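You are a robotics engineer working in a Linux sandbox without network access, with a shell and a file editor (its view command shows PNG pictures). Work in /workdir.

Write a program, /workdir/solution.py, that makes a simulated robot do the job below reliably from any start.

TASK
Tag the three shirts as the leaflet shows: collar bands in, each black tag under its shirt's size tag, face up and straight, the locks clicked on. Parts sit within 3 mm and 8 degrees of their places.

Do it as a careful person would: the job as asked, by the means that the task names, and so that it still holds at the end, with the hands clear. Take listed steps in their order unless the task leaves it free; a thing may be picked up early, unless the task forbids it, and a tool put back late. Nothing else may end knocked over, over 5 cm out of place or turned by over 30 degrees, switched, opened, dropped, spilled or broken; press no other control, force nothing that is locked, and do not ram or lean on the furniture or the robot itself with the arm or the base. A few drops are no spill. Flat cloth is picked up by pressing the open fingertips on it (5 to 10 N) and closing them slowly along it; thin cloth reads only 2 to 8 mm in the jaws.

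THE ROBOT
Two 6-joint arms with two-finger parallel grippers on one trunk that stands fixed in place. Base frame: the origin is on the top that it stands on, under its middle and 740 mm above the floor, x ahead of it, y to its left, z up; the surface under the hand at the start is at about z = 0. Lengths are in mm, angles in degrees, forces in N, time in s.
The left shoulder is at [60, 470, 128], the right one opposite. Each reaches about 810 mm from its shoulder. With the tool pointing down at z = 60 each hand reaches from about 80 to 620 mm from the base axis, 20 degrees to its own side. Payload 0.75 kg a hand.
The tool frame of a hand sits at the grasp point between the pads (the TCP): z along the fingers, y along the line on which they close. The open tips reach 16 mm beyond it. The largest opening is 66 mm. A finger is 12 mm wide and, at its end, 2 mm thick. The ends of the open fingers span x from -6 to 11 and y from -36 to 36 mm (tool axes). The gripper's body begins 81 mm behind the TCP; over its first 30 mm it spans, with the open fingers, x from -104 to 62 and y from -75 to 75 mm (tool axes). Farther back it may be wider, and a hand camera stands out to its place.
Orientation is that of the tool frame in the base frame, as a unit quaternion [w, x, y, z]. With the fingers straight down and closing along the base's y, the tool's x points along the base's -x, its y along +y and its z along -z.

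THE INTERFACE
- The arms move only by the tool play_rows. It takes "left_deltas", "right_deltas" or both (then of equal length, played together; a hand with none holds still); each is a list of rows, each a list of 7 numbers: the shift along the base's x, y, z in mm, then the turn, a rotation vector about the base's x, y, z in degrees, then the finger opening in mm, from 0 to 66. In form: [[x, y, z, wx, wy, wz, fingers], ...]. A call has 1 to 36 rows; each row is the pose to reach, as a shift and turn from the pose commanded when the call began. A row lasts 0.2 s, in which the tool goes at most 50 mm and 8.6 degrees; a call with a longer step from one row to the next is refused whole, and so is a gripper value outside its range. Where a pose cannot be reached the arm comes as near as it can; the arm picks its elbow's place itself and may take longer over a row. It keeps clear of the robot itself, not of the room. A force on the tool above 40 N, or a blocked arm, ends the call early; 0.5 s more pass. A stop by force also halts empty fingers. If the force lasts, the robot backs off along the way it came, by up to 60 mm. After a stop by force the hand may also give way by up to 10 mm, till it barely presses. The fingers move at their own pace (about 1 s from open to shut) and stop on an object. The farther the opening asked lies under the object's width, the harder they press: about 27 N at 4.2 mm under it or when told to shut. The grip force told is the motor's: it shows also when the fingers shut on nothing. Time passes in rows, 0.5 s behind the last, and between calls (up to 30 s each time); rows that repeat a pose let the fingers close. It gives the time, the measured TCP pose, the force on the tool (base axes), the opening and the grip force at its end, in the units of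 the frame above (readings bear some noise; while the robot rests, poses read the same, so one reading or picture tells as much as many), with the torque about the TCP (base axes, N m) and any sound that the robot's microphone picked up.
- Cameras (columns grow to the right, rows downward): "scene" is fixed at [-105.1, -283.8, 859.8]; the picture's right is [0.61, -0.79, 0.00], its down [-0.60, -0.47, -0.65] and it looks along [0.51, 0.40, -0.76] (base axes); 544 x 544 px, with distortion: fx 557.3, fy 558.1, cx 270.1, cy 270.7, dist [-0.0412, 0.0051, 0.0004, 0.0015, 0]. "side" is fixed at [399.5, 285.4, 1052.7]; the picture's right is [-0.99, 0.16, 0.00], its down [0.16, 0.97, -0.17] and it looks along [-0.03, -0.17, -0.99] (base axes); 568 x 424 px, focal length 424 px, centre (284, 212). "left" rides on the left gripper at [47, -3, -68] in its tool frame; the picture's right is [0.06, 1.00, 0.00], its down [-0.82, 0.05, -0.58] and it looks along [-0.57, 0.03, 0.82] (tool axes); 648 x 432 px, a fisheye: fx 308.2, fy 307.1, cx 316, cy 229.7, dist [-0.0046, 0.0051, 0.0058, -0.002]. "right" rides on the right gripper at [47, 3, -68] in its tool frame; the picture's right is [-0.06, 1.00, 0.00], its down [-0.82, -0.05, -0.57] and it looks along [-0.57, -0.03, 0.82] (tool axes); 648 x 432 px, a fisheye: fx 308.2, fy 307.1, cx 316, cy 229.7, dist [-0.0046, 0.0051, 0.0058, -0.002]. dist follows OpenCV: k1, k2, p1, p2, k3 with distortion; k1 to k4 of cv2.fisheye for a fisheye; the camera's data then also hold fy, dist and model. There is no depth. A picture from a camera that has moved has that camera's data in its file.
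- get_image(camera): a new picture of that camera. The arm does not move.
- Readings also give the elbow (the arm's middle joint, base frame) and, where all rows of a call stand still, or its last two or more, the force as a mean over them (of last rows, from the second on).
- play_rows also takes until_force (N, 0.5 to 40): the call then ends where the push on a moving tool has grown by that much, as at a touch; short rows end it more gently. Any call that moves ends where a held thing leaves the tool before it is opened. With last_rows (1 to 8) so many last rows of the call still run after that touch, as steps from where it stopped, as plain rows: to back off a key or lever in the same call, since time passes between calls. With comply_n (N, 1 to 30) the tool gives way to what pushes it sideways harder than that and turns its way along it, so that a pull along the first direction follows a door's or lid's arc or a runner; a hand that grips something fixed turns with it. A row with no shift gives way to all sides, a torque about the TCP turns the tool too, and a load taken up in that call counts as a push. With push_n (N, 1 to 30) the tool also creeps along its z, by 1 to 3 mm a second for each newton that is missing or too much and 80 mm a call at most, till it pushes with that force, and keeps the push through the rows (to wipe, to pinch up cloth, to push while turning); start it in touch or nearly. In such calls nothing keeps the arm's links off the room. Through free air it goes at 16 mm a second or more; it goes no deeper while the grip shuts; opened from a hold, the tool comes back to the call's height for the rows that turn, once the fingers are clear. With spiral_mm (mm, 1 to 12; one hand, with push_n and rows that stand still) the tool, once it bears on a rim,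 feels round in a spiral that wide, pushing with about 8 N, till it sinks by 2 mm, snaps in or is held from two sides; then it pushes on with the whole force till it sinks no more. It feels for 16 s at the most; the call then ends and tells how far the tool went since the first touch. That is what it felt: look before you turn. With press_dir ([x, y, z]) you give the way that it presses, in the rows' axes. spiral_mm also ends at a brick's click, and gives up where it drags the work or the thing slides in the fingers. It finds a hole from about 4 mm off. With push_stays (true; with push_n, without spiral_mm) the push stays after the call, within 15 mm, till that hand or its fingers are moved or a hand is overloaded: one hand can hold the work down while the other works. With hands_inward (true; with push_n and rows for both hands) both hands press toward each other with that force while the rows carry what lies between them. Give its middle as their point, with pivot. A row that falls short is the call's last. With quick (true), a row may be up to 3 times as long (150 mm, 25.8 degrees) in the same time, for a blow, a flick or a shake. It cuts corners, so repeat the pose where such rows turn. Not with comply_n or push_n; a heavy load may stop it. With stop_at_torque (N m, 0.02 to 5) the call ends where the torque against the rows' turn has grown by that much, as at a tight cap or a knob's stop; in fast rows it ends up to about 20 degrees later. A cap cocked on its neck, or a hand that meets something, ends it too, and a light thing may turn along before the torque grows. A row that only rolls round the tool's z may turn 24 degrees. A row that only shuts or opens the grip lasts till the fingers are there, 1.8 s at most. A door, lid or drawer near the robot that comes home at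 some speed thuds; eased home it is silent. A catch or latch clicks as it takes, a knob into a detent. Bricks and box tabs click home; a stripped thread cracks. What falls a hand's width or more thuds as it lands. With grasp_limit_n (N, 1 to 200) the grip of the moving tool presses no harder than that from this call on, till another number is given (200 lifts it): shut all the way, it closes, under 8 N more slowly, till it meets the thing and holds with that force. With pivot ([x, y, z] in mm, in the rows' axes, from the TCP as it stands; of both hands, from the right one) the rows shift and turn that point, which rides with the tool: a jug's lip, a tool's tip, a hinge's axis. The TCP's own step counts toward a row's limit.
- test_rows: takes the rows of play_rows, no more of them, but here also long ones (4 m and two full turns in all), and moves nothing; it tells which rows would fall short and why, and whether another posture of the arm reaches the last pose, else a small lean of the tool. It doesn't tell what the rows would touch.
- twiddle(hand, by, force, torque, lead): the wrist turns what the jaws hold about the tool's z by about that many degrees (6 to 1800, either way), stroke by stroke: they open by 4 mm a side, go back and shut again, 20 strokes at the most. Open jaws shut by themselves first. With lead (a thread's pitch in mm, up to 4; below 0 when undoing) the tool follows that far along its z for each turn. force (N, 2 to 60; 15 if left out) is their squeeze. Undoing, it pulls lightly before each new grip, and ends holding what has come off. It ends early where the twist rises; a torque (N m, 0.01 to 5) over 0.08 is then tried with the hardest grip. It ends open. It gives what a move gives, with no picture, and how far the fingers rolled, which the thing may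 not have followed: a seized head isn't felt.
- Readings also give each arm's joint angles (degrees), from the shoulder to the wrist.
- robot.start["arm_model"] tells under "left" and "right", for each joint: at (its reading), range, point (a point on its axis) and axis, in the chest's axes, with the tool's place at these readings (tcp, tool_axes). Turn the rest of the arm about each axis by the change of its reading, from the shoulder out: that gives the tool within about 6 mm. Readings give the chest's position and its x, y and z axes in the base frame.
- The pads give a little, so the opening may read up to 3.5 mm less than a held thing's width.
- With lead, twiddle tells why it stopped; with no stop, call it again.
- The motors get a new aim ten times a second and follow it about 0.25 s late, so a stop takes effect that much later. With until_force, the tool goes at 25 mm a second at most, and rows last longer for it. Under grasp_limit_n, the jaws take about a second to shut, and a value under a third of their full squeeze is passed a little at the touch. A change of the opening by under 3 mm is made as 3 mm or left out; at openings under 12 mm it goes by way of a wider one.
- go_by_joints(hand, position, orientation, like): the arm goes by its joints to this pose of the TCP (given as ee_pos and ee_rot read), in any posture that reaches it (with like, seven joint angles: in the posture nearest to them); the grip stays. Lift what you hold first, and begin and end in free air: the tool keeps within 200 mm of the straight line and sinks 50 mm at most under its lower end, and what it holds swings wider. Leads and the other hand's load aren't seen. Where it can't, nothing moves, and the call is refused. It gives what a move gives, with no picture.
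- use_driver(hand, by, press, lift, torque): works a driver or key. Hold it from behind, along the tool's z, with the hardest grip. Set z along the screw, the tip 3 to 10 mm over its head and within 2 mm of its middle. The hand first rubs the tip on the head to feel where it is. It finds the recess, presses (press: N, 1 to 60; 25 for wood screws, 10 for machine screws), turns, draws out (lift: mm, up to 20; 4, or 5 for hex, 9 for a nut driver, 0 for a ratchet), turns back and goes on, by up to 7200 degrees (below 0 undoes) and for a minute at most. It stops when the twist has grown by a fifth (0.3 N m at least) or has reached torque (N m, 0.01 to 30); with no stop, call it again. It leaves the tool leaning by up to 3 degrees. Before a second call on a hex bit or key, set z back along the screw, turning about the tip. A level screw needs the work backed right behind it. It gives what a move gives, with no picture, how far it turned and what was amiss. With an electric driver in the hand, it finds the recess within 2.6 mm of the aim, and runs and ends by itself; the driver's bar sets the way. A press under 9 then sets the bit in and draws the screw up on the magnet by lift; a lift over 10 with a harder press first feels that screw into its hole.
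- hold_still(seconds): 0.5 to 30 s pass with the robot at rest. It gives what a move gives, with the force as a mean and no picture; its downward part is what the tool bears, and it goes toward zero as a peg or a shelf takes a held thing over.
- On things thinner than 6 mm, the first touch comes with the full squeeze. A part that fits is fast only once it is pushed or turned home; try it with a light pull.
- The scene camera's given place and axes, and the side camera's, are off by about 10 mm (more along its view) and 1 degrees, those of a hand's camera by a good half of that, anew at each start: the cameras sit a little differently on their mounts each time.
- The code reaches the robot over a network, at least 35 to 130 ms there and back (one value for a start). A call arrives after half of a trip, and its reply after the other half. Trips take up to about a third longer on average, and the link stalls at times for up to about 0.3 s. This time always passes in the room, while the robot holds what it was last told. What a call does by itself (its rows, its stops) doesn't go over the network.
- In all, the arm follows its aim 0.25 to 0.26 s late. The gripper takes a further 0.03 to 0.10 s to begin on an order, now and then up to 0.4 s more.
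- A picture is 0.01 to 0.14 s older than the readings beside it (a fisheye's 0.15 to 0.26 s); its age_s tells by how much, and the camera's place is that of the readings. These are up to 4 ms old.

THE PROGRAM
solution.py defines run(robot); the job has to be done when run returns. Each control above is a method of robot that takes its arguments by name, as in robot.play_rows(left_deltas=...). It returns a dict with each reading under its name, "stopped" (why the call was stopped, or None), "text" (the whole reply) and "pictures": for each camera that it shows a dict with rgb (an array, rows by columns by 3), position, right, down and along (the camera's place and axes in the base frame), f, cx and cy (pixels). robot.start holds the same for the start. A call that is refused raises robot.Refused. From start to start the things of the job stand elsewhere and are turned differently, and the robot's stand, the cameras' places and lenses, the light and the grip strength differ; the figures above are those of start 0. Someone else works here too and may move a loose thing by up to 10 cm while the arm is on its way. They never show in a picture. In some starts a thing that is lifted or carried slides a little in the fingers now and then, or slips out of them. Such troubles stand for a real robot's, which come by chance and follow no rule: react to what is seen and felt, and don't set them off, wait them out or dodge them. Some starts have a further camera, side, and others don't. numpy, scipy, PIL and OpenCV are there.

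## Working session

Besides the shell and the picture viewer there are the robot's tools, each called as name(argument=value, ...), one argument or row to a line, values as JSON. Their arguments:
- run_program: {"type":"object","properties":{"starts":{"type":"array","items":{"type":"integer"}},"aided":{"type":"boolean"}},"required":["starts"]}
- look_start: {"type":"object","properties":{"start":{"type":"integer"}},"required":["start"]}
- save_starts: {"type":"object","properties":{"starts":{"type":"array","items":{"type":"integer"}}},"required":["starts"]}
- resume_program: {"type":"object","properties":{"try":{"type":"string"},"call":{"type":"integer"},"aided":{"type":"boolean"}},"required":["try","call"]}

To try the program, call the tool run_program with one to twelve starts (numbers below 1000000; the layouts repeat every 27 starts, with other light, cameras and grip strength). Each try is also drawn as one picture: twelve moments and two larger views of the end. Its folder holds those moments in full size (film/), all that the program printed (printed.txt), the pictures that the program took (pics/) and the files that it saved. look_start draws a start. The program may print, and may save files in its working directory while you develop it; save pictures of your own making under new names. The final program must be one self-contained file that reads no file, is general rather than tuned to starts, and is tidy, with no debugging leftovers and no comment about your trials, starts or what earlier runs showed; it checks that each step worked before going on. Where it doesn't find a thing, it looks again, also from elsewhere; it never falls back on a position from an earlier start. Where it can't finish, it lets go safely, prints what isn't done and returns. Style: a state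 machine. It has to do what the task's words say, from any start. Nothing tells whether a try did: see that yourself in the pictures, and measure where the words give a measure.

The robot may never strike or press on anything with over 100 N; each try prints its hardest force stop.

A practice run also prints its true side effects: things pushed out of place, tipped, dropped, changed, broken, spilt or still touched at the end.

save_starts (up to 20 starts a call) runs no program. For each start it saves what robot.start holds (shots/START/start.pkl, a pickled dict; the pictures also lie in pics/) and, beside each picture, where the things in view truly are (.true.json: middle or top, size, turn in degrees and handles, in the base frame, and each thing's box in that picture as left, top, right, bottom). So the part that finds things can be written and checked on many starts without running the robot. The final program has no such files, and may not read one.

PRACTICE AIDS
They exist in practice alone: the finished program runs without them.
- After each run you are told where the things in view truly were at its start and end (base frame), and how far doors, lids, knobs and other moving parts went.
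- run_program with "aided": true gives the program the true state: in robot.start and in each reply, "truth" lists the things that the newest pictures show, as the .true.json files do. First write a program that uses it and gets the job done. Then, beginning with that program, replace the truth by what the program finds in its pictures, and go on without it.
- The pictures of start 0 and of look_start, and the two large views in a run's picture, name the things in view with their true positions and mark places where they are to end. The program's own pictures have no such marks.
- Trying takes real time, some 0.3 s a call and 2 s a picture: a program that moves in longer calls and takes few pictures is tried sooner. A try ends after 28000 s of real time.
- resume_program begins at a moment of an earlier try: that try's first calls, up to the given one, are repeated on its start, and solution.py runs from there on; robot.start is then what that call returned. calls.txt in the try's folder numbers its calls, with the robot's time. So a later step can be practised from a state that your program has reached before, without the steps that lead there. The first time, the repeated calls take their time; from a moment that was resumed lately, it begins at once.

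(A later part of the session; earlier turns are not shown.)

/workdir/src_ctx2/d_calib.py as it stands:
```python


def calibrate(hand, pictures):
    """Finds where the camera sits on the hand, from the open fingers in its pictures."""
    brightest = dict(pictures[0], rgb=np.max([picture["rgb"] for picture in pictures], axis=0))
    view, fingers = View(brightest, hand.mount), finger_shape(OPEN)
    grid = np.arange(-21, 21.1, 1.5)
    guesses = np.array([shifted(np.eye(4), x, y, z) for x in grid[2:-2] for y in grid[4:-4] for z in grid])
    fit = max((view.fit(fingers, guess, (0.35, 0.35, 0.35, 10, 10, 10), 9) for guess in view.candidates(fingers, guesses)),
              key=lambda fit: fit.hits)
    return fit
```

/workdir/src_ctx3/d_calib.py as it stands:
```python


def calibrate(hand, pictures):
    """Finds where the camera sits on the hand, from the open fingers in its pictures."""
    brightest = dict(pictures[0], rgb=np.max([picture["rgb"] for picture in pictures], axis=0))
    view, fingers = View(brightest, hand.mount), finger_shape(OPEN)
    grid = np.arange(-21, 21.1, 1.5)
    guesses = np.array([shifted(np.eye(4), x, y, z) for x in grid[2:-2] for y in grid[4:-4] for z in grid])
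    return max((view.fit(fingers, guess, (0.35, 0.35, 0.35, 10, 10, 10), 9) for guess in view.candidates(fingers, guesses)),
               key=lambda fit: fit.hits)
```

```bash
cd /workdir && ls && cat mk.sh && wc -l src/*.py && cat src/a_base.py src/b_arm.py
```

```text
__pycache__
ba1.py
ba2.py
ba3.py
ba4.py
ba5.py
ba6.py
cam.py
devlog.py
e.py
e1.py
e10.py
e11.py
e12.py
e13.py
e14.py
e15.py
e16.py
e2.py
e3.py
e4.py
e5.py
e6.py
e7.py
e8.py
e9.py
ed.py
edge.py
elib.py
f1.pkl
f2.pkl
falls.py
fing.pkl
fing.py
fnd.py
fr.py
judge.py
kcal.py
kin.py
lib0.py
lo.py
marg.py
mk.sh
mont.py
off.py
off7.py
pics
plan.py
plan7.py
pr.sh
runs
salvage.py
sheet.py
shots
skip.py
slips.py
sol_022.py
sol_ctx7a.py
solution.py
src
src_ctx2
src_ctx3
src_ctx5
src_ctx7
st.py
start0
stiff.py
t.py
tagba.py
tr.py
v
#!/bin/bash
# mk.sh [script]  -> development build
cd /workdir; cat src/*.py $1 devlog.py > solution.py; python3 -m py_compile solution.py
  110 src/a_base.py
  261 src/b_arm.py
  422 src/c_view.py
   54 src/d_calib.py
  214 src/e_parts.py
  572 src/f_job.py
 1633 total
"""Tags three folded shirts: collar bands, black tags, size tags and locks, in the leaflet's order.

Everything is found with the hand cameras, by fitting outlines of known size to the edges in their
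pictures. Poses are 4x4 matrices in the base frame (mm). A hand's pose is that of the point between
its fingertips, with x away from its camera, y along the jaws and z up the fingers.
"""
import collections
import itertools
import math

import cv2
import numpy as np
from scipy.optimize import least_squares, linear_sum_assignment


# ---------------------------------------------------------------- geometry

def turn(vector):
    """Rotation matrix of a rotation vector in radians."""
    return cv2.Rodrigues(np.asarray(vector, float))[0]


def turn_vector(rotation):
    return cv2.Rodrigues(np.ascontiguousarray(rotation))[0].ravel()


def about_y(angle):
    return turn([0, angle, 0])


def about_z(angle):
    return turn([0, 0, angle])


def rigid(position, rotation):
    pose = np.eye(4)
    pose[:3, :3], pose[:3, 3] = rotation, position
    return pose


def place(x=0.0, y=0.0, z=0.0, yaw=0.0, lean=0.0):
    """A pose turned by yaw, whose downward axis leans forward by lean (degrees)."""
    return rigid([x, y, z], about_z(math.radians(yaw)) @ about_y(-math.radians(lean)))


def shifted(pose, x=0.0, y=0.0, z=0.0):
    return rigid(pose[:3, 3] + [x, y, z], pose[:3, :3])


def at_height(pose, z):
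    return shifted(pose, z=z - pose[2, 3])


def variations(xs=(0,), ys=(0,), zs=(0,), rolls=(0,), leans=(0,), yaws=(0,)):
    """Every combination of these shifts (mm) and turns (degrees), as poses."""
    turns = [turn(np.radians([roll, -lean, yaw])) for roll, lean, yaw in itertools.product(rolls, leans, yaws)]
    return np.array([rigid(shift, rotation) for shift in itertools.product(xs, ys, zs) for rotation in turns])


def inverse(pose):
    return rigid(-pose[:3, :3].T @ pose[:3, 3], pose[:3, :3].T)


def carry(pose, points):
    return np.asarray(points, float) @ pose[:3, :3].T + pose[:3, 3]


def yaw_of(pose):
    return math.degrees(math.atan2(-pose[0, 1], pose[1, 1]))


def tilt_of(pose):
    return math.degrees(math.acos(min(1.0, pose[2, 2])))


def levelled(pose):
    return place(*pose[:3, 3], yaw_of(pose))


def wrap(angle, period=360.0):
    return (angle + period / 2) % period - period / 2


def apart(a, b):
    """Horizontal distance between two poses."""
    return float(np.linalg.norm(a[:2, 3] - b[:2, 3]))


def unit(vectors):
    return vectors / (np.linalg.norm(vectors, axis=-1, keepdims=True) + 1e-12)


def nearest_rotation(matrix):
    u, _, v = np.linalg.svd(matrix)
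    return u @ v


def from_quaternion(quaternion):
    w, *axis = quaternion
    return turn(unit(np.array(axis, float)) * 2 * math.atan2(np.linalg.norm(axis), w))


def to_quaternion(rotation):
    vector = turn_vector(rotation)
    half = np.linalg.norm(vector) / 2
    return [math.cos(half), *(unit(vector) * math.sin(half)).tolist()]


class Setback(Exception):
    """A step did not work out; the state machine decides what to try next."""


# ---------------------------------------------------------------- the arms

SHOULDER = {"left": np.array([60.0, 470.0, 128.0]), "right": np.array([60.0, -470.0, 128.0])}
UPPER_ARM, FOREARM, WRIST_TO_TCP = np.array([59.55, 0.0, 300.05]), 300.0, 199.75
TIP_IN_TOOL = rigid([5.0, 0.0, 16.0], np.diag([-1.0, 1.0, -1.0]))
JOINT_LOW = np.radians([-170, -100, 28, -170, 15, -170])
JOINT_HIGH = np.radians([170, 67, 172, 170, 122, 170])
SAG = np.radians([[0, -0.51, -0.27, 0, 0, 0], [0, -1.81, -0.45, 0, 0, 0]])  # arm drawn in, arm stretched out
FRICTION = np.radians([[0.16, 0.67, 0.46, 0.13, 0.19, 0.14], [0.16, 1.43, 0.24, 0.13, 0.19, 0.14]])
COMPLIANCE = np.radians([0.2, 0.24, 0.12, 0.3, 0.15, 0.0])  # per N m
LEAST_STEP = np.radians([0.04, 0.05, 0.05, 0.08, 0.08, 0.15])
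DOWNWARD = np.array([0, 1, 0.5, 0, 0, 0])  # the way the joints turn as the hand sinks
OPEN, REST_ROWS, CRUISE = 66.0, 3, 62.0


def forward(side, joints):
    """The tool pose at these joint angles."""
    upper = about_z(joints[0]) @ about_y(joints[1])
    lower = upper @ about_y(joints[2])
    tool = lower @ about_z(joints[3]) @ about_y(joints[4]) @ about_z(joints[5])
    return rigid(SHOULDER[side] + upper @ UPPER_ARM + lower[:, 2] * FOREARM + tool[:, 2] * WRIST_TO_TCP, tool)


def joints_for(side, tool):
    """Joint angles for a tool pose, elbow up; beyond its reach the arm comes out straight."""
    wrist = tool[:3, 3] - WRIST_TO_TCP * tool[:3, 2] - SHOULDER[side]
    upper, offset = np.linalg.norm(UPPER_ARM), math.atan2(UPPER_ARM[0], UPPER_ARM[2])
    bend = math.acos(np.clip((wrist @ wrist - upper ** 2 - FOREARM ** 2) / (2 * upper * FOREARM), -1, 1))
    waist = math.atan2(wrist[1], wrist[0])
    shoulder = (math.atan2(math.hypot(wrist[0], wrist[1]), wrist[2]) - offset
                - math.atan2(FOREARM * math.sin(bend), upper + FOREARM * math.cos(bend)))
    rest = (about_z(waist) @ about_y(shoulder + bend + offset)).T @ tool[:3, :3]
    return np.array([waist, shoulder, bend + offset, math.atan2(rest[1, 2], rest[0, 2]),
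                     math.acos(np.clip(rest[2, 2], -1, 1)), math.atan2(rest[2, 1], -rest[2, 0])])


class Hand:
    """One arm with its gripper and camera. It learns its joints' friction and its readings' errors."""

    def __init__(self, robot, side):
        self.robot, self.side = robot, side
        self.read(robot.start)
        self.aim = self.tool.copy()
        self.opening, self.heard, self.anchored = OPEN, "", False
        self.trim = np.zeros((2, 6))
        self.offsets = np.zeros(6)
        self.cleared = {}
        self.mount = inverse(self.pose) @ camera_pose(robot.start["pictures"][side])

    def read(self, reply):
        side = self.side
        self.tool = rigid(reply[side + "_ee_pos"], from_quaternion(reply[side + "_ee_rot"]))
        self.joints = joints_for(side, self.tool)
        self.gap = reply[side + "_finger_gap"]
        self.force = np.array(reply[side + "_contact_force"], float)
        self.reply = reply

    def pose_at(self, joints):
        return forward(self.side, joints + self.offsets) @ TIP_IN_TOOL

    @property
    def pose(self):
        return self.pose_at(self.joints)

    @property
    def clicked(self):
        """Whether a catch was heard to take, and not to come undone again."""
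        return self.heard.rfind("snap") > self.heard.rfind("pop")

    def solve(self, pose):
        return joints_for(self.side, pose @ inverse(TIP_IN_TOOL)) - self.offsets

    def leeway(self, pose):
        """How many degrees the tightest joint has left at this pose."""
        joints = self.solve(pose)
        return math.degrees(min(*(joints - JOINT_LOW), *(JOINT_HIGH - joints)))

    def is_clear(self, pose):
        """Whether the hand keeps off the arm's own foot at this pose, with some room to spare."""
        inward = SHOULDER[self.side][:2] - pose[:2, 3]
        if not 105 < np.linalg.norm(inward) < 200:
            return np.linalg.norm(inward) > 105
        key = pose.round(1).tobytes()
        if key not in self.cleared:
            nearer = shifted(pose, *3 * unit(inward))
            rows = self.rows([self.solve(shifted(nearer, z=100)), self.solve(nearer)])
            self.cleared[key] = "fall short" not in self.robot.test_rows(**rows)["text"]
        return self.cleared[key]

    def reaches(self, pose, leeway):
        """Whether the hand can come down to this pose with so many degrees left in every joint."""
        return self.leeway(pose) > leeway and self.leeway(shifted(pose, z=35)) > leeway and self.is_clear(pose)

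    def rows(self, path):
        aims = [forward(self.side, joints) for joints in path]
        rows = [[*(aim[:3, 3] - self.aim[:3, 3]), *np.degrees(turn_vector(aim[:3, :3] @ self.aim[:3, :3].T)), self.opening]
                for aim in aims]
        return {self.side + "_deltas": np.array(rows).tolist()}

    def play(self, path, **options):
        """Commands the joint angles in path, one row each, with more rows between those that lie far apart."""
        rows = []
        for a, b in zip([joints_for(self.side, self.aim), *path], path):
            step = inverse(forward(self.side, a)) @ forward(self.side, b)
            count = math.ceil(max(np.linalg.norm(step[:3, 3]) / 45, np.linalg.norm(turn_vector(step[:3, :3])) / 0.135, 1))
            rows += [a + (b - a) * k / count for k in range(1, count + 1)]
        for batch in (rows[first:first + 30] for first in range(0, len(rows), 30)):
            self.read(self.robot.play_rows(**self.rows(batch), **options))
            self.heard += self.reply.get("heard") or ""
            if self.reply["stopped"]:
                self.aim, self.anchored = self.tool.copy(), False
                raise Setback(f"the {self.side} arm was stopped: {self.reply['stopped']}")
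            self.aim = forward(self.side, batch[-1])

    def anchor(self, rise):
        """Rises by an absolute command, so that the commanded pose is known exactly."""
        aim = self.within_reach(shifted(self.pose, z=rise))
        aim = forward(self.side, np.clip(self.solve(aim), JOINT_LOW, JOINT_HIGH))
        self.read(self.robot.go_by_joints(hand=self.side, position=aim[:3, 3].tolist(), orientation=to_quaternion(aim[:3, :3]),
                                          like=self.reply[self.side + "_joint angles"]))
        self.aim, self.anchored = aim, True

    def withdraw(self):
        """Rises out of whatever the fingers are among, also after a stop."""
        if not self.anchored:
            self.play([self.solve(self.within_reach(shifted(self.pose, z=rise))) for rise in (4, 8, 14, 20, 26, 26)])
            self.anchor(15)
        if self.pose[2, 3] < CRUISE + 10:
            self.move(self.within_reach(at_height(self.pose, CRUISE + 15)), 10)

    def lead(self, joints, heading):
        """How far the commands must lie ahead of these joint angles, for weight and for friction."""
        tool = forward(self.side, joints)
        wrist = tool[:3, 3] - WRIST_TO_TCP * tool[:3, 2] - SHOULDER[self.side]
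        stretch = (math.hypot(wrist[0], wrist[1]) - 200) / 400
        blend = np.array([1 - stretch, stretch])
        return blend @ SAG + self.trim[0] + heading * (blend @ FRICTION + self.trim[1])

    def follow(self, waypoints, touching=False, push=0.0):
        """Goes through joint angles, leading each joint by its friction, eases off, and learns from where it ends.

        push: how hard the fingertips press down on the way (N).
        """
        path, last, heading = [], self.joints, DOWNWARD * (push > 0)
        for joints in waypoints:
            moving = np.abs(joints - last) > LEAST_STEP
            heading = np.where(moving, np.sign(joints - last), heading)
            path = path or [last + self.lead(last, 0.7 * heading)]
            last = np.where(moving, joints, last)
            path.append(last + self.lead(last, heading))
        path = [joints + push * self.loading() for joints in path]
        self.play(path + path[-1:] * REST_ROWS + [last + self.lead(last, 0)] * REST_ROWS)
        if np.linalg.norm(self.tool[:3, 3] - forward(self.side, last)[:3, 3]) > 25:
            self.anchored = False
            raise Setback(f"the {self.side} arm did not get where it was sent")
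        if not touching:
            miss = np.clip(last - self.joints, -0.008, 0.008) * (heading != 0)
            self.trim = 0.95 * self.trim + np.array([0.2 * miss, 0.1 * miss * heading])

    def move(self, goal, step=35.0, touching=False, push=0.0):
        """A direct move that bends round the shoulder, in rows of about step mm."""
        if self.leeway(goal) < -4:
            raise Setback(f"the {self.side} arm cannot reach {np.round(goal[:3, 3])}")
        start, shoulder = self.pose, SHOULDER[self.side]
        ends = np.array([(math.atan2(y, x), math.hypot(x, y), z) for x, y, z in (start[:3, 3] - shoulder, goal[:3, 3] - shoulder)])
        sweep, yaw = np.degrees(self.solve(goal) - self.joints), wrap(yaw_of(goal) - yaw_of(start))
        yaw += 360 * round((sweep[0] - sweep[5] - yaw) / 360)
        rest = turn_vector(start[:3, :3].T @ about_z(-math.radians(yaw)) @ goal[:3, :3])
        count = math.ceil(max(np.linalg.norm((goal - start)[:3, 3]) / step, math.hypot(yaw, np.degrees(np.linalg.norm(rest))) / 7, 1))
        poses = []
        for share in np.arange(1, count + 1) / count:
            bearing, radius, z = ends[0] + share * (ends[1] - ends[0])
            poses.append(rigid(shoulder + about_z(bearing) @ [radius, 0, z],
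                               about_z(math.radians(yaw * share)) @ start[:3, :3] @ turn(rest * share)))
        self.follow([np.clip(self.solve(pose), JOINT_LOW - 0.07, JOINT_HIGH + 0.07) for pose in poses], touching, push)

    def slopes(self):
        """How far the fingertips move for each joint, in mm per radian."""
        return np.array([(self.pose_at(self.joints + 1e-3 * axis) - self.pose)[:3, 3] for axis in np.eye(6)]).T * 1e3

    def loading(self):
        """How far the commands must lie ahead of the joints for each newton that the fingertips press down."""
        return -COMPLIANCE * self.slopes()[2] / 1000

    def nudge(self, shift):
        """A turn of joints that shifts the fingertips a little: by the wrist, which sticks least, and for height the shoulder."""
        used, change = [3, 4, 1][:len(shift)], np.zeros(6)
        change[used] = np.linalg.solve(self.slopes()[:len(shift), used], shift)
        return change

    def settle(self, goal, within=1.0, step=8.0):
        """Moves, and corrects until the readings put the fingertips within so many mm of the goal."""
        self.move(goal, step)
        gain = 1.0
        for _ in range(5):
            before, miss = self.pose, (goal - self.pose)[:3, 3]
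            level = abs(miss[2]) < 1.5 * within
            if level and np.linalg.norm(miss[:2]) < within:
                return
            self.follow([self.joints + gain * self.nudge(miss[:2] if level else miss)])
            gain = gain + 0.5 if np.linalg.norm((self.pose - before)[:3, 3]) < 0.35 else 1.0
        note("unsettled", (goal - self.pose)[:3, 3])

    def bear_down(self, spot, forces, done):
        """Presses straight down with one force after the other until done(), rubbing round the spot in small circles."""
        joints, loading = self.joints, self.loading()
        circle = [self.nudge(radius * about_z(k * math.pi / 4)[:2, 0]) for k, radius in enumerate([0] + [1.5] * 9 + [0, 0])]
        for force in forces:
            if done():
                break
            joints = joints + 0.6 * self.nudge((spot - self.pose)[:2, 3])
            loaded = joints + self.lead(joints, DOWNWARD) + loading * force
            self.play([loaded + aside for aside in circle])
            note("bear", force, (self.pose - spot)[:3, 3], self.force, self.heard)
        self.follow([self.joints])
        return done()

    def lower(self, depth):
        """Sinks slowly onto something, by the shoulder and the wrist alone."""
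        change = self.nudge([0, 0, -depth])
        self.follow([self.joints + change * share for share in np.linspace(0, 1, math.ceil(depth / 1.5) + 1)[1:]], touching=True)

    def travel(self, goal, hanging=0.0):
        """Goes up until clear of everything on the table, with what hangs below the fingers; across; down to the goal."""
        height = CRUISE + hanging
        if apart(self.pose, goal) > 30:
            if self.pose[2, 3] < height - 5:
                self.move(self.within_reach(at_height(self.pose, height)), 15)
            if goal[2, 3] < height - 5:
                self.move(self.within_reach(at_height(goal, height)))
        self.move(goal, 35 if goal[2, 3] >= height - 5 else 15)

    def within_reach(self, pose):
        """This pose, drawn toward the shoulder if it lies too far out."""
        inward = 4 * unit(SHOULDER[self.side][:2] - pose[:2, 3])
        while self.solve(pose)[2] < JOINT_LOW[2] and apart(pose, place(*SHOULDER[self.side])) > 200:
            pose = shifted(pose, *inward)
        return pose

    def grip(self, opening, limit=200.0):
        if opening != self.opening:
            self.opening = opening
            self.play([joints_for(self.side, self.aim)] * 3, grasp_limit_n=limit)

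    def release(self):
        """Lets go and rises; the fingers open only a little at first, so that they wedge nowhere."""
        self.grip(min(OPEN, max(self.gap + 8, 12.0)))
        self.withdraw()
        self.grip(OPEN)

    def picture(self):
        return dict(self.robot.get_image(camera=self.side)["pictures"][self.side], joints=self.joints, gap=self.gap)

    def view(self, picture):
        pose = self.pose_at(picture["joints"])
        return View(picture, pose @ self.mount, pose, picture["gap"])

    def look(self):
        return self.view(self.picture())
```

```bash
cd /workdir && cat src/c_view.py src/d_calib.py
```

```text
# ---------------------------------------------------------------- pictures
HUES = {6: (0.62, 0.20, 0.18), 4: (0.48, 0.39, 0.13), 8: (0.23, 0.48, 0.29), "kraft": (0.42, 0.34, 0.24),
        "blue": (0.23, 0.33, 0.44), "grey": (0.33, 0.34, 0.33)}  # the sizes' colours and others, as shares of red, green, blue


def camera_pose(picture):
    axes = np.array([picture["right"], picture["down"], picture["along"]], float).T
    return rigid(picture["position"], nearest_rotation(axes))


def sample(image, pixels):
    pixels = pixels.astype(np.float32)
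    return cv2.remap(image, pixels[..., 0], pixels[..., 1], cv2.INTER_LINEAR, borderMode=cv2.BORDER_CONSTANT)


class View:
    """A hand camera's picture with its lens, its pose and a mask of what the fingers leave free."""

    def __init__(self, picture, pose, hand=None, gap=OPEN):
        self.image = np.asarray(picture["rgb"], np.float32)
        self.pose, self.hand, self.joints = pose, hand, picture.get("joints")
        self.focal = np.array([picture["f"], picture.get("fy", picture["f"])], float)
        self.centre = np.array([picture["cx"], picture["cy"]], float)
        self.lens = np.array(picture["dist"], float)
        rows, columns = np.indices(self.image.shape[:2])
        self.free = (np.hypot(columns - self.centre[0], rows - self.centre[1]) < 322).astype(np.float32)
        if hand is not None:
            for side in (1, -1):
                self.hide(carry(hand, finger_hull(gap, side)))

    def project(self, points):
        local = carry(inverse(self.pose), points)
        radius = np.hypot(local[..., 0], local[..., 1]) + 1e-9
        angle = np.minimum(np.arctan2(radius, local[..., 2]), 1.5)
        bent = angle * np.polyval([*self.lens[3::-1], 1], angle ** 2)
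        return local[..., :2] * (bent / radius)[..., None] * self.focal + self.centre

    def hide_part(self, kind, pose, rim=5):
        for hull in kind.hulls:
            self.hide(carry(pose, hull), rim)

    def hide(self, points, rim=5):
        """Masks the convex hull of these points."""
        hull = cv2.convexHull(np.round(self.project(points)).astype(np.int32))
        cv2.fillConvexPoly(self.free, hull, 0)
        cv2.polylines(self.free, [hull], True, 0, rim)

    def normals(self, points, tangents):
        """Pixels of outline points, and the directions across the outline, to its right."""
        pixels = self.project(points)
        along = unit(self.project(points + 0.2 * tangents) - pixels)
        return pixels, np.stack([-along[..., 1], along[..., 0]], -1)

    def edges(self, pixels, normals, steps, reach, plain):
        """Seeks an edge within reach of each pixel: a given colour step or, for none, any (if plain, the inner colour's end).

        Returns the offsets along the normals, the edges' contrast, and which pixels were in sight.
        """
        offsets = np.arange(-reach - 4, reach + 4.01, 0.5)
        across = pixels[:, None] + offsets[None, :, None] * normals[:, None]
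        along = np.stack([-normals[:, 1], normals[:, 0]], 1)[:, None]
        profile = sum(sample(self.image, across + k * along) for k in (-1.2, 0, 1.2)) / 3
        free = sample(self.free, across) > 0.99
        free, offsets = free[:, 5:-11] & free[:, 11:-5], offsets[8:-8]
        in_sight = free[:, len(offsets) // 2]
        change = profile[:, 10:-6] - profile[:, 6:-10]
        contrast = np.einsum("nsc,nc->ns", change, unit(steps))
        merit = contrast.copy()
        border = ~steps.any(axis=1) & in_sight
        if border.any():
            inner = np.median(profile[border, :4].reshape(-1, 3), axis=0)
            strange = np.linalg.norm(profile[border] - inner, axis=2) / (0.25 * np.linalg.norm(inner) + 8)
            contrast[border] = np.linalg.norm(change[border], axis=2)
            merit[border] = np.sqrt(contrast[border]) / (1 + plain * ((strange[:, 1:-15] + strange[:, 3:-13]) / 2) ** 4)
        contrast, merit = contrast * free, merit * free * (1 - 0.3 * (offsets / reach) ** 2)
        each, best = np.arange(len(pixels)), np.clip(merit.argmax(1), 1, len(offsets) - 2)
        for _ in range(2):
            climb = (contrast[each, best + 1] > contrast[each, best]).astype(int)
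            best = np.clip(best + climb - (contrast[each, best - 1] > contrast[each, best]), 1, len(offsets) - 2)
        low, peak, high = (contrast[each, best + k] for k in (-1, 0, 1))
        found = in_sight & free[each, best - 1] & free[each, best + 1] & (peak >= low) & (peak >= high)
        between = np.clip(0.5 * (low - high) / np.minimum(low - 2 * peak + high, -1e-6), -1, 1)
        return offsets[best] + 0.5 * between, peak * found, in_sight

    def fit(self, shape, guess, spread, reach=10):
        """The pose near guess at which the shape's outline lies on the picture's edges.

        spread: how far guess may be off, about and along its own axes (degrees, mm).
        """
        stiffness = 1 / np.r_[np.radians(spread[:3]), spread[3:]] ** 2
        pose = guess
        for reach in [r for r in (20, 16, 12, 9, 6, 4, 3) if r <= reach] + [2.5, 2.5]:
            points, tangents, steps = shape.outline(inverse(pose) @ self.pose, reach)
            pixels, normals = self.normals(carry(pose, points), tangents @ pose[:3, :3].T)
            offsets, contrast, in_sight = self.edges(pixels, normals, steps, reach, shape.plain)
            seen = pixels + offsets[:, None] * normals
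            for round_ in range(4):
                pixels = self.project(carry(pose, points))
                errors = ((seen - pixels) * normals).sum(1)
                slopes = np.stack([((self.project(carry(pose, points + 0.01 * axis)) - pixels) * normals).sum(1) * 100
                                   for axis in np.eye(3)], 1)
                slopes = np.hstack([np.cross(points, slopes), slopes])
                weights = (contrast > 4) * np.minimum(contrast / 15, 1) / (1 + (errors / max(0.6, reach / (2 + round_))) ** 2) ** 2
                drift = inverse(guess) @ pose
                normal = slopes.T @ (slopes * weights[:, None]) + np.diag(stiffness)
                change = np.linalg.solve(normal, slopes.T @ (weights * errors)
                                         - stiffness * np.r_[turn_vector(drift[:3, :3]), drift[:3, 3]])
                pose = pose @ rigid(change[3:], turn(change[:3]))
        return Fit(pose, (contrast > 4) & (np.abs(errors) < 1), in_sight, np.linalg.inv(normal))

    def candidates(self, shape, guesses, count=4):
        """The few of many guessed poses at which the shape's outline meets the most edges."""
        points, tangents, steps = shape.outline(inverse(guesses[len(guesses) // 2]) @ self.pose, 12)
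        soft = cv2.GaussianBlur(self.image, (0, 0), 1.5)
        scores = []
        for batch in np.array_split(guesses, math.ceil(len(guesses) / 1000)):
            turned = batch[:, :3, :3].transpose(0, 2, 1)
            pixels, normals = self.normals(points @ turned + batch[:, None, :3, 3], tangents @ turned)
            outer, inner = sample(soft, pixels + 3 * normals), sample(soft, pixels - 3 * normals)
            change = (outer - inner) / (np.linalg.norm(outer + inner, axis=2, keepdims=True) + 40)
            merit = np.where(steps.any(axis=1), (change * unit(steps)).sum(2), np.linalg.norm(change, axis=2))
            free = sample(self.free, pixels + 4 * normals) * sample(self.free, pixels - 4 * normals)
            scores.append((np.clip(merit, -0.1, 0.1) * free).sum(1))
        chosen = []
        for pose in guesses[np.argsort(-np.concatenate(scores))[:400]]:
            if len(chosen) < count and all(np.abs(carry(pose, points) - carry(other, points)).max() > 6 for other in chosen):
                chosen.append(pose)
        return chosen

    def best(self, shape, guesses, spread):
        """The best fit that starts from one of the guessed poses."""
        fits = [self.fit(shape, pose, spread, 9) for pose in self.candidates(shape, guesses)]
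        return max(fits, key=lambda fit: fit.hits * fit.share)

    def search(self, shape, guess, spread, span, yaws=(0,)):
        """Fits a shape that lies within span mm of guess, turned by about one of the yaws."""
        grid = 2.5 * np.arange(-(span // 2.5), span // 2.5 + 1)
        return self.best(shape, guess @ variations(grid, grid, yaws=yaws), spread)

    def sweep(self, shape, height, yaws, count, scale=1.5):
        """The poses on a level plane, anywhere in sight, at which the shape's outline meets the most edges."""
        xs, ys = (self.pose[k, 3] + np.arange(low, high, scale) for k, low, high in ((0, -150, 400), (1, -330, 330)))
        pixels = self.project(np.stack([*np.meshgrid(xs, ys, indexing="ij"), np.full((len(xs), len(ys)), height)], -1))
        top = cv2.GaussianBlur(sample(self.image, pixels), (0, 0), 0.8)
        free = cv2.erode(sample(self.free, pixels), np.ones((5, 5), np.uint8))
        gain = (free / (np.linalg.norm(top, axis=2) + 20) / 4)[..., None]
        along_x, along_y = cv2.Sobel(top, -1, 0, 1) * gain, cv2.Sobel(top, -1, 1, 0) * gain
        margin, merits = 100, {}

        def merit(step, sector):
            if (step, sector) not in merits:
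                change = along_x * math.cos(sector * math.pi / 8) + along_y * math.sin(sector * math.pi / 8)
                value = change @ unit(np.float32(step)) if any(step) else np.linalg.norm(change, axis=2)
                merits[step, sector] = np.pad(cv2.dilate(np.clip(value / 0.15, -1, 1), np.ones((3, 3), np.uint8)), margin)
            return merits[step, sector]

        points, tangents, steps = shape.outline(place(z=100), 20)
        scores = np.zeros((len(yaws), len(xs), len(ys)), np.float32)
        for score, yaw in zip(scores, yaws):
            cells = np.round(carry(place(yaw=yaw), points)[:, :2] / scale).astype(int) + margin
            sectors = np.round((np.degrees(np.arctan2(-tangents[:, 0], tangents[:, 1])) + yaw) / 22.5).astype(int) % 16
            for (i, j), step, sector in zip(cells, steps, sectors):
                score += merit(tuple(step), sector)[i:i + len(xs), j:j + len(ys)]
        best, chosen, room = scores.max(0), [], round(12 / scale)
        for _ in range(count):
            i, j = np.unravel_index(best.argmax(), best.shape)
            chosen.append(place(xs[i], ys[j], height, yaws[scores[:, i, j].argmax()]))
            best[max(i - room, 0):i + room, max(j - room, 0):j + room] = -np.inf
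        return chosen

    def unfold(self, points):
        """The brightness at a grid of points, and which of them are in sight."""
        pixels = self.project(points)
        return sample(np.sqrt(255 * self.image.mean(2)), pixels), sample(self.free, pixels) > 0.99

    def hue(self, points):
        """Names the colour at these points; None where most of them are out of sight."""
        pixels = self.project(points)[None]
        free = sample(self.free, pixels)[0] > 0.99
        if free.mean() < 0.25:
            return None
        colour = np.median(sample(self.image, pixels)[0][free], axis=0) + 1
        name = min(HUES, key=lambda name: np.linalg.norm(colour / colour.sum() - HUES[name]))
        return name if name != "grey" else "black" if colour.sum() < 290 else "white"

    def shows(self, shape, pose):
        """Whether most of the shape's patches of colour are in sight, and all of those are right."""
        seen = [(self.hue(carry(pose, points)), hue) for points, hue in shape.marks]
        return 2 * sum(hue == wanted for hue, wanted in seen) >= len(seen) and all(hue in (wanted, None) for hue, wanted in seen)

    def confirms(self, shape, fit):
        """Whether a thing that is expected at this fit is there, by outline and colour."""
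        return fit.has(20, 0.6) and self.shows(shape, fit.pose)


class Fit:
    """A fitted pose, how many outline points met an edge, their share of those in sight, and its doubt."""

    def __init__(self, pose, hit, in_sight, covariance):
        self.pose, self.hit, self.in_sight, self.covariance = pose, hit, in_sight, covariance
        doubt = np.sqrt(np.diag(covariance))
        self.hits, self.share = int(hit.sum()), hit.sum() / max(in_sight.sum(), 1)
        self.tilt_doubt, self.doubt = math.degrees(max(doubt[:2])), max(doubt[3:])

    def has(self, hits, share):
        return self.hits >= hits and self.share >= share


# ---------------------------------------------------------------- what the things look like

BORDER, LIGHTER, DARKER = np.zeros(3), np.ones(3), -np.ones(3)


def line(start, end, count, step, trim=1.2):
    """Outline points along a line; step is the colour on its right less that on its left, seen from above."""
    start, end = np.array(start, float), np.array(end, float)
    along = unit(end - start)
    return np.linspace(start + trim * along, end - trim * along, count), np.tile(along, (count, 1)), np.tile(step, (count, 1))


def oval(centre, x_radius, y_radius, count, step, first=0.0, last=360.0):
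    angles = np.radians(first + (last - first) * (np.arange(count) + 0.5) / count)
    cos, sin, flat = np.cos(angles), np.sin(angles), np.zeros(count)
    return (centre + np.stack([x_radius * cos, y_radius * sin, flat], 1),
            unit(np.stack([-x_radius * sin, y_radius * cos, flat], 1)) * np.sign(last - first), np.tile(step, (count, 1)))


def join(parts):
    return tuple(np.vstack(column).astype(float) for column in zip(*parts))


def box(x0, x1, y0, y1, z, x_count, y_count, step, trim=1.5):
    corners = [(x0, y0, z), (x1, y0, z), (x1, y1, z), (x0, y1, z), (x0, y0, z)]
    return join(line(a, b, count, step, trim) for a, b, count in zip(corners, corners[1:], (x_count, y_count) * 2))


class Shape:
    """A thing's outline (bold edges, and fine ones that count only in a narrow search) and its patches of colour."""
    plain = True

    def __init__(self, bold, fine=(), marks=()):
        self.bold, self.whole, self.marks = join(bold), join([*bold, *fine]), marks

    def outline(self, camera, reach):
        return self.whole if reach <= 3 else self.bold


def finger_hull(gap, side):
    """Points around one finger, in the hand's frame."""
    corners = [(-5, 0, 0), (5, 0, 0), (-5, 2.3, 0), (5, 2.3, 0), (13, 2.3, 22), (22.3, 4.6, 46), (34, 7.5, 76),
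               (-9.6, 13.5, 26), (-14, 25, 50), (-20, 45, 70), (20, 60, 70), (-20, 25, 70)]
    return np.array([(x, side * (gap / 2 + y), z) for x, y, z in corners])


def finger_shape(gap):
    parts = []
    for side in (1, -1):
        outer = [(-9.66, 13.45, 26), (-4.54, 2.0, 0)]
        inner = [(-5, 0, 0), (5, 0, 0), (22.35, 4.64, 46)]
        for start, end, count in ((*outer, 16), (*inner[:2], 8), (*inner[1:], 24)):
            ends = [(x, side * (gap / 2 + y), z) for x, y, z in (start, end)]
            parts.append(line(*ends[::side], count, LIGHTER, 1.5))
    return Shape(parts)


CLOTH = {6: (110, 125, 155), 4: (110, 175, 215), 8: (160, 190, 170)}
TRIM = {6: (20, 20, 50), 4: (50, 110, 160), 8: (15, 50, 35)}
SIZE_COLOUR = {6: (205, 55, 50), 4: (230, 185, 35), 8: (55, 150, 75)}
KRAFT, STICKER = np.array([190.0, 155.0, 105.0]), (-44.96, 57.45, 0.2)
SHIRT_TOP, PIN_HEIGHT, SHIRT_PITCH, COLLAR_AHEAD = 22.5, 16.5, 212.0, 45.7
TAG_WIDTH, TAG_HEAD, TAG_LENGTH = 55.0, 8.0, {"black": 90.0, 8: 82.0, 6: 78.0, 4: 74.0}


def shirt_shape(size):
    """Origin at the foot of the pin, x toward the collar."""
    cloth = np.array(CLOTH[size], float)
    trim, across, flaps = cloth - TRIM[size], np.linspace(16, 55, 20), []
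    for side, knots in ((1, (-5.5, 5.35, 21.17, 44.4)), (-1, (-6.02, 3.48, 16.12, 34.33))):
        curve = np.polyfit((16, 29, 42, 55), knots, 3)
        points = np.stack([np.polyval(curve, across), side * across, -0.25 - 0.7 * ((across - 16) / 40) ** 2], 1)
        flaps.append((points, -side * unit(np.gradient(points, axis=0)), np.tile(trim, (20, 1))))
    stripes = [line(start, end, 8, trim, 0) for start, end in (
        ((50.75, 88, -1.5), (51.97, 66, -0.45)), ((63.12, 66, -0.45), (61.31, 88, -1.5)),
        ((53.94, -66, -1.75), (53.28, -88, -2.15)), ((64.22, -88, -2.15), (65.31, -66, -1.75)))]
    return Shape([oval(STICKER, 15.77, 15.77, 32, cloth - SIZE_COLOUR[size]),
                  box(-73.22, -47.97, -93.0, -28.23, -0.9, 6, 14, cloth - (15, 15, 25)),
                  line((-125, -12.66, 0), (-12, -12.66, 0), 24, trim), line((-12, 12.66, 0), (-125, 12.66, 0), 24, trim),
                  box(55.76, 65.19, -6.15, 6.15, 0.5, 3, 4, DARKER), *flaps, *stripes])


def tag_shape(kind):
    """Origin at the hole, in the printed face, x from the foot to the head."""
    half, head, foot, corner = TAG_WIDTH / 2, TAG_HEAD, TAG_HEAD - TAG_LENGTH[kind], 5.5
    stripe = 0 if kind == "black" else 14
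    parts = [line((foot + corner + stripe, -half, 0), (head - corner, -half, 0), 20, BORDER),
             line((head, corner - half, 0), (head, half - corner, 0), 12, BORDER),
             line((head - corner, half, 0), (foot + corner + stripe, half, 0), 20, BORDER),
             line((foot, half - corner, 0), (foot, corner - half, 0), 12, BORDER)]
    for x, y, first in ((head - corner, corner - half, -90), (head - corner, half - corner, 0),
                        (foot + corner, half - corner, 90), (foot + corner, corner - half, 180)):
        parts.append(oval((x, y, 0), corner, corner, 2, BORDER, first, first + 90))
    if stripe:
        parts.append(box(foot + 5, foot + 19, -half, half, 0, 0, 12, KRAFT - SIZE_COLOUR[kind], 3))
    marks = [(oval((x, y, 0), 3, 4, 12, BORDER)[0], hue)
             for x, hue in ((foot + 12, kind), (-4, "kraft" if stripe else kind)) for y in (-20, 20)]
    return Shape(parts, [oval((0, 0, 0), 2.15, 2.15, 10, BORDER, 360, 0)], marks)


SHIRTS = {size: shirt_shape(size) for size in CLOTH}
TAGS = {kind: tag_shape(kind) for kind in TAG_LENGTH}


BAND_HEIGHT, BAND_RADII, BAND_WALL = 20.0, np.array([25.3, 32.5]), 0.8
LOCK_HEIGHT, LOCK_RADIUS = 14.0, 6.5


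class BandShape:
    """A band's bright rim, which looks thicker from afar, and its foot; origin in the middle of the rim."""
    marks, plain = (), True

    def __init__(self, in_collar):
        self.in_collar = in_collar

    def outline(self, camera, reach):
        half = math.hypot(BAND_WALL, np.linalg.norm(camera[:3, 3]) / 140) / 2
        parts = [oval((0, 0, 0), *(BAND_RADII + half), 48, DARKER), oval((0, 0, 0), *(BAND_RADII - half), 48, DARKER, 360, 0)]
        if reach <= 6:
            x, y = camera[:2, 3] / BAND_RADII
            facing, foot = math.degrees(math.atan2(y, x)), (0, 0, -BAND_HEIGHT)
            parts.append(oval(foot, *(BAND_RADII - BAND_WALL / 2), 20, BORDER, facing + 235, facing + 125))
            if not self.in_collar and math.hypot(x, y) > 1.2:
                wide = math.degrees(math.acos(1 / math.hypot(x, y))) - 12
                parts.append(oval(foot, *(BAND_RADII + BAND_WALL / 2), 20, BORDER, facing - wide, facing + wide))
        return join(parts)


class LockShape:
    """A white cylinder's silhouette; origin in the middle of its top, which is its brightest part unless shaded."""
    marks = [(oval((0, 0, 0), radius, radius, 10, BORDER)[0], "white") for radius in (1.0, 4.3)]

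    def __init__(self, shaded):
        self.plain = not shaded

    def outline(self, camera, reach):
        top, foot, radius = np.zeros(3), np.array([0, 0, -LOCK_HEIGHT]), LOCK_RADIUS
        if reach > 12:
            return oval(top, radius, radius, 24, DARKER)
        x, y = camera[:2, 3]
        facing = math.degrees(math.atan2(y, x))
        half = math.degrees(math.acos(min(0.95, radius / (math.hypot(x, y) + 1e-6))))
        left, right = (radius * np.array([math.cos(a), math.sin(a), 0]) for a in np.radians([facing - half, facing + half]))
        parts = [oval(top, radius, radius, 20, BORDER, facing + half, facing + 360 - half),
                 line(left, left + foot, 4, BORDER, 2), line(right + foot, right, 4, BORDER, 2),
                 oval(foot, radius, radius, 12, BORDER, facing - half, facing + half)]
        return join(parts + [oval(top, radius, radius, 10, DARKER, facing - half, facing + half)] * self.plain)


BAND, SEATED_BAND, LOCK, HELD_LOCK = BandShape(False), BandShape(True), LockShape(False), LockShape(True)


class Print:
    """What a tag's face looks like, taken from a picture of it, so that it can be found however it lies."""
    SCALE = 2.0  # pixels per mm

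    def __init__(self, view, pose, foot):
        self.points = self.grid(foot + 1, TAG_HEAD - 1, 1 - TAG_WIDTH / 2, TAG_WIDTH / 2 - 1, 0)
        self.grey, self.free = view.unfold(carry(pose, self.points))
        self.spots, self.looks = self.features(self.grey, self.free, self.points)

    def grid(self, x0, x1, y0, y1, z):
        xs, ys = np.meshgrid(np.arange(x0, x1, 1 / self.SCALE), np.arange(y0, y1, 1 / self.SCALE), indexing="ij")
        return np.stack([xs, ys, np.full_like(xs, z)], -1)

    @staticmethod
    def features(grey, free, points):
        """The places of a picture's features, and their descriptions."""
        keys, looks = cv2.SIFT_create(contrastThreshold=0.02).detectAndCompute(np.uint8(grey), np.uint8(free))
        return np.array([points[round(key.pt[1]), round(key.pt[0])] for key in keys]), looks

    def likeness(self, view, pose):
        """How well the picture at this pose correlates with the print."""
        grey, free = view.unfold(carry(pose, self.points))
        both = free & self.free
        if both.mean() < 0.5:
            return 0.0
        details = [(cv2.GaussianBlur(image, (0, 0), 2) - cv2.GaussianBlur(image, (0, 0), 12))[both] for image in (grey, self.grey)]
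        return np.corrcoef(*details)[0, 1]

    def sightings(self, view):
        """Rough poses at which the picture shows this print."""
        x, y = view.pose[:2, 3]
        level = self.grid(x - 80, x + 240, y - 170, y + 170, SHIRT_TOP)
        spots, looks = self.features(*view.unfold(level), level)
        if min(len(spots), len(self.spots)) < 8:
            return
        matches = [match for match in cv2.BFMatcher().match(looks, self.looks) if match.distance < 300]
        own, seen = self.spots[[match.trainIdx for match in matches]], spots[[match.queryIdx for match in matches]]
        for _ in range(6):
            starts = seen - own
            crowds = np.linalg.norm(starts[:, None] - starts, axis=2) < 18
            if not len(crowds) or crowds.sum(1).max() < 6:
                return
            crowd = crowds[crowds.sum(1).argmax()]
            _, agree = cv2.estimateAffine2D(own[crowd, :2], seen[crowd, :2], ransacReprojThreshold=1.5)
            crowd[crowd] = agree.ravel() > 0 if agree.any() else True
            yield self.pose_of(view, own[crowd], seen[crowd])
            own, seen = own[~crowd], seen[~crowd]

    @staticmethod
    def pose_of(view, own, seen):
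        """The pose, not far from level, that puts these points of the print where they are seen."""
        middle, pixels = own.mean(0), view.project(seen)

        def pose(values):
            return rigid(seen.mean(0) + values[3:], turn(values[:3])) @ place(*-middle)

        def misses(values):
            return np.r_[(view.project(carry(pose(values), own)) - pixels).ravel(), values / [0.3, 0.3, 1, 30, 30, 12]]

        return pose(least_squares(misses, np.zeros(6), loss="soft_l1").x)


# ---------------------------------------------------------------- calibration

OFFSET_SPREAD = np.radians([1.2, 0.5, 0.5, 2.3, 1.4, 2.8])
MOVE_SPREAD = np.r_[np.radians([0.25, 0.25, 0.25]), 1.0, 1.0, 1.0]


def find_fingers(hand, pictures):
    """Fits the open fingers in the hand's pictures, which tells how the camera sits on the hand."""
    brightest = dict(pictures[0], rgb=np.max([picture["rgb"] for picture in pictures], axis=0))
    grid = np.arange(-21, 21.1, 1.5)
    guesses = variations(grid[2:-2], grid[4:-4], grid)
    return View(brightest, hand.mount).best(finger_shape(OPEN), guesses, (0.35, 0.35, 0.35, 10, 10, 10))


class OffsetFilter:
    """A Kalman filter for the errors of both arms' joint readings, fed by looks at the shirts, which lie level."""

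    def __init__(self, hands):
        self.hands = list(hands)
        self.values = np.zeros(12 + 3 * len(SHIRTS))  # the offsets of each arm, then x, y and yaw of each shirt
        self.covariance = np.diag(np.r_[OFFSET_SPREAD, OFFSET_SPREAD, np.zeros(3 * len(SHIRTS))] ** 2)

    def learn(self, hand, view, size, fit):
        """Takes in a shirt's fit; returns the shirt's pose as seen, by the corrected readings."""
        arm, shirt = 6 * self.hands.index(hand) + np.arange(6), 12 + 3 * list(SHIRTS).index(size) + np.arange(3)
        seen = inverse(view.hand) @ fit.pose

        def miss(values):
            x, y, yaw = values[shirt]
            pose = inverse(place(x, y, SHIRT_TOP, yaw)) @ forward(hand.side, view.joints + values[arm]) @ TIP_IN_TOOL @ seen
            return np.r_[turn_vector(pose[:3, :3]), pose[:3, 3]]

        def linearised():
            error = miss(self.values)
            slopes = np.stack([(miss(self.values + 1e-4 * axis) - error) / 1e-4 for axis in np.eye(len(self.values))], 1)
            return error, slopes, np.linalg.inv(slopes @ self.covariance @ slopes.T + fit.covariance + np.diag(MOVE_SPREAD ** 2))

        error, slopes, weight = linearised()
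        if error @ weight @ error > 30:  # the shirt is new, or has been moved
            pose = hand.pose_at(view.joints) @ seen
            self.values[shirt] = *pose[:2, 3], yaw_of(pose)
            self.covariance[shirt, :] = self.covariance[:, shirt] = 0
            self.covariance[shirt, shirt] = 100 ** 2
            error, slopes, weight = linearised()
        note("filter", round(error @ weight @ error, 1))
        if error @ weight @ error < 30:
            gain = self.covariance @ slopes.T @ weight
            self.values -= gain @ error
            self.covariance -= gain @ slopes @ self.covariance
            for k, each in enumerate(self.hands):
                each.offsets = self.values[6 * k:6 * k + 6].copy()
        return hand.pose_at(view.joints) @ seen
```

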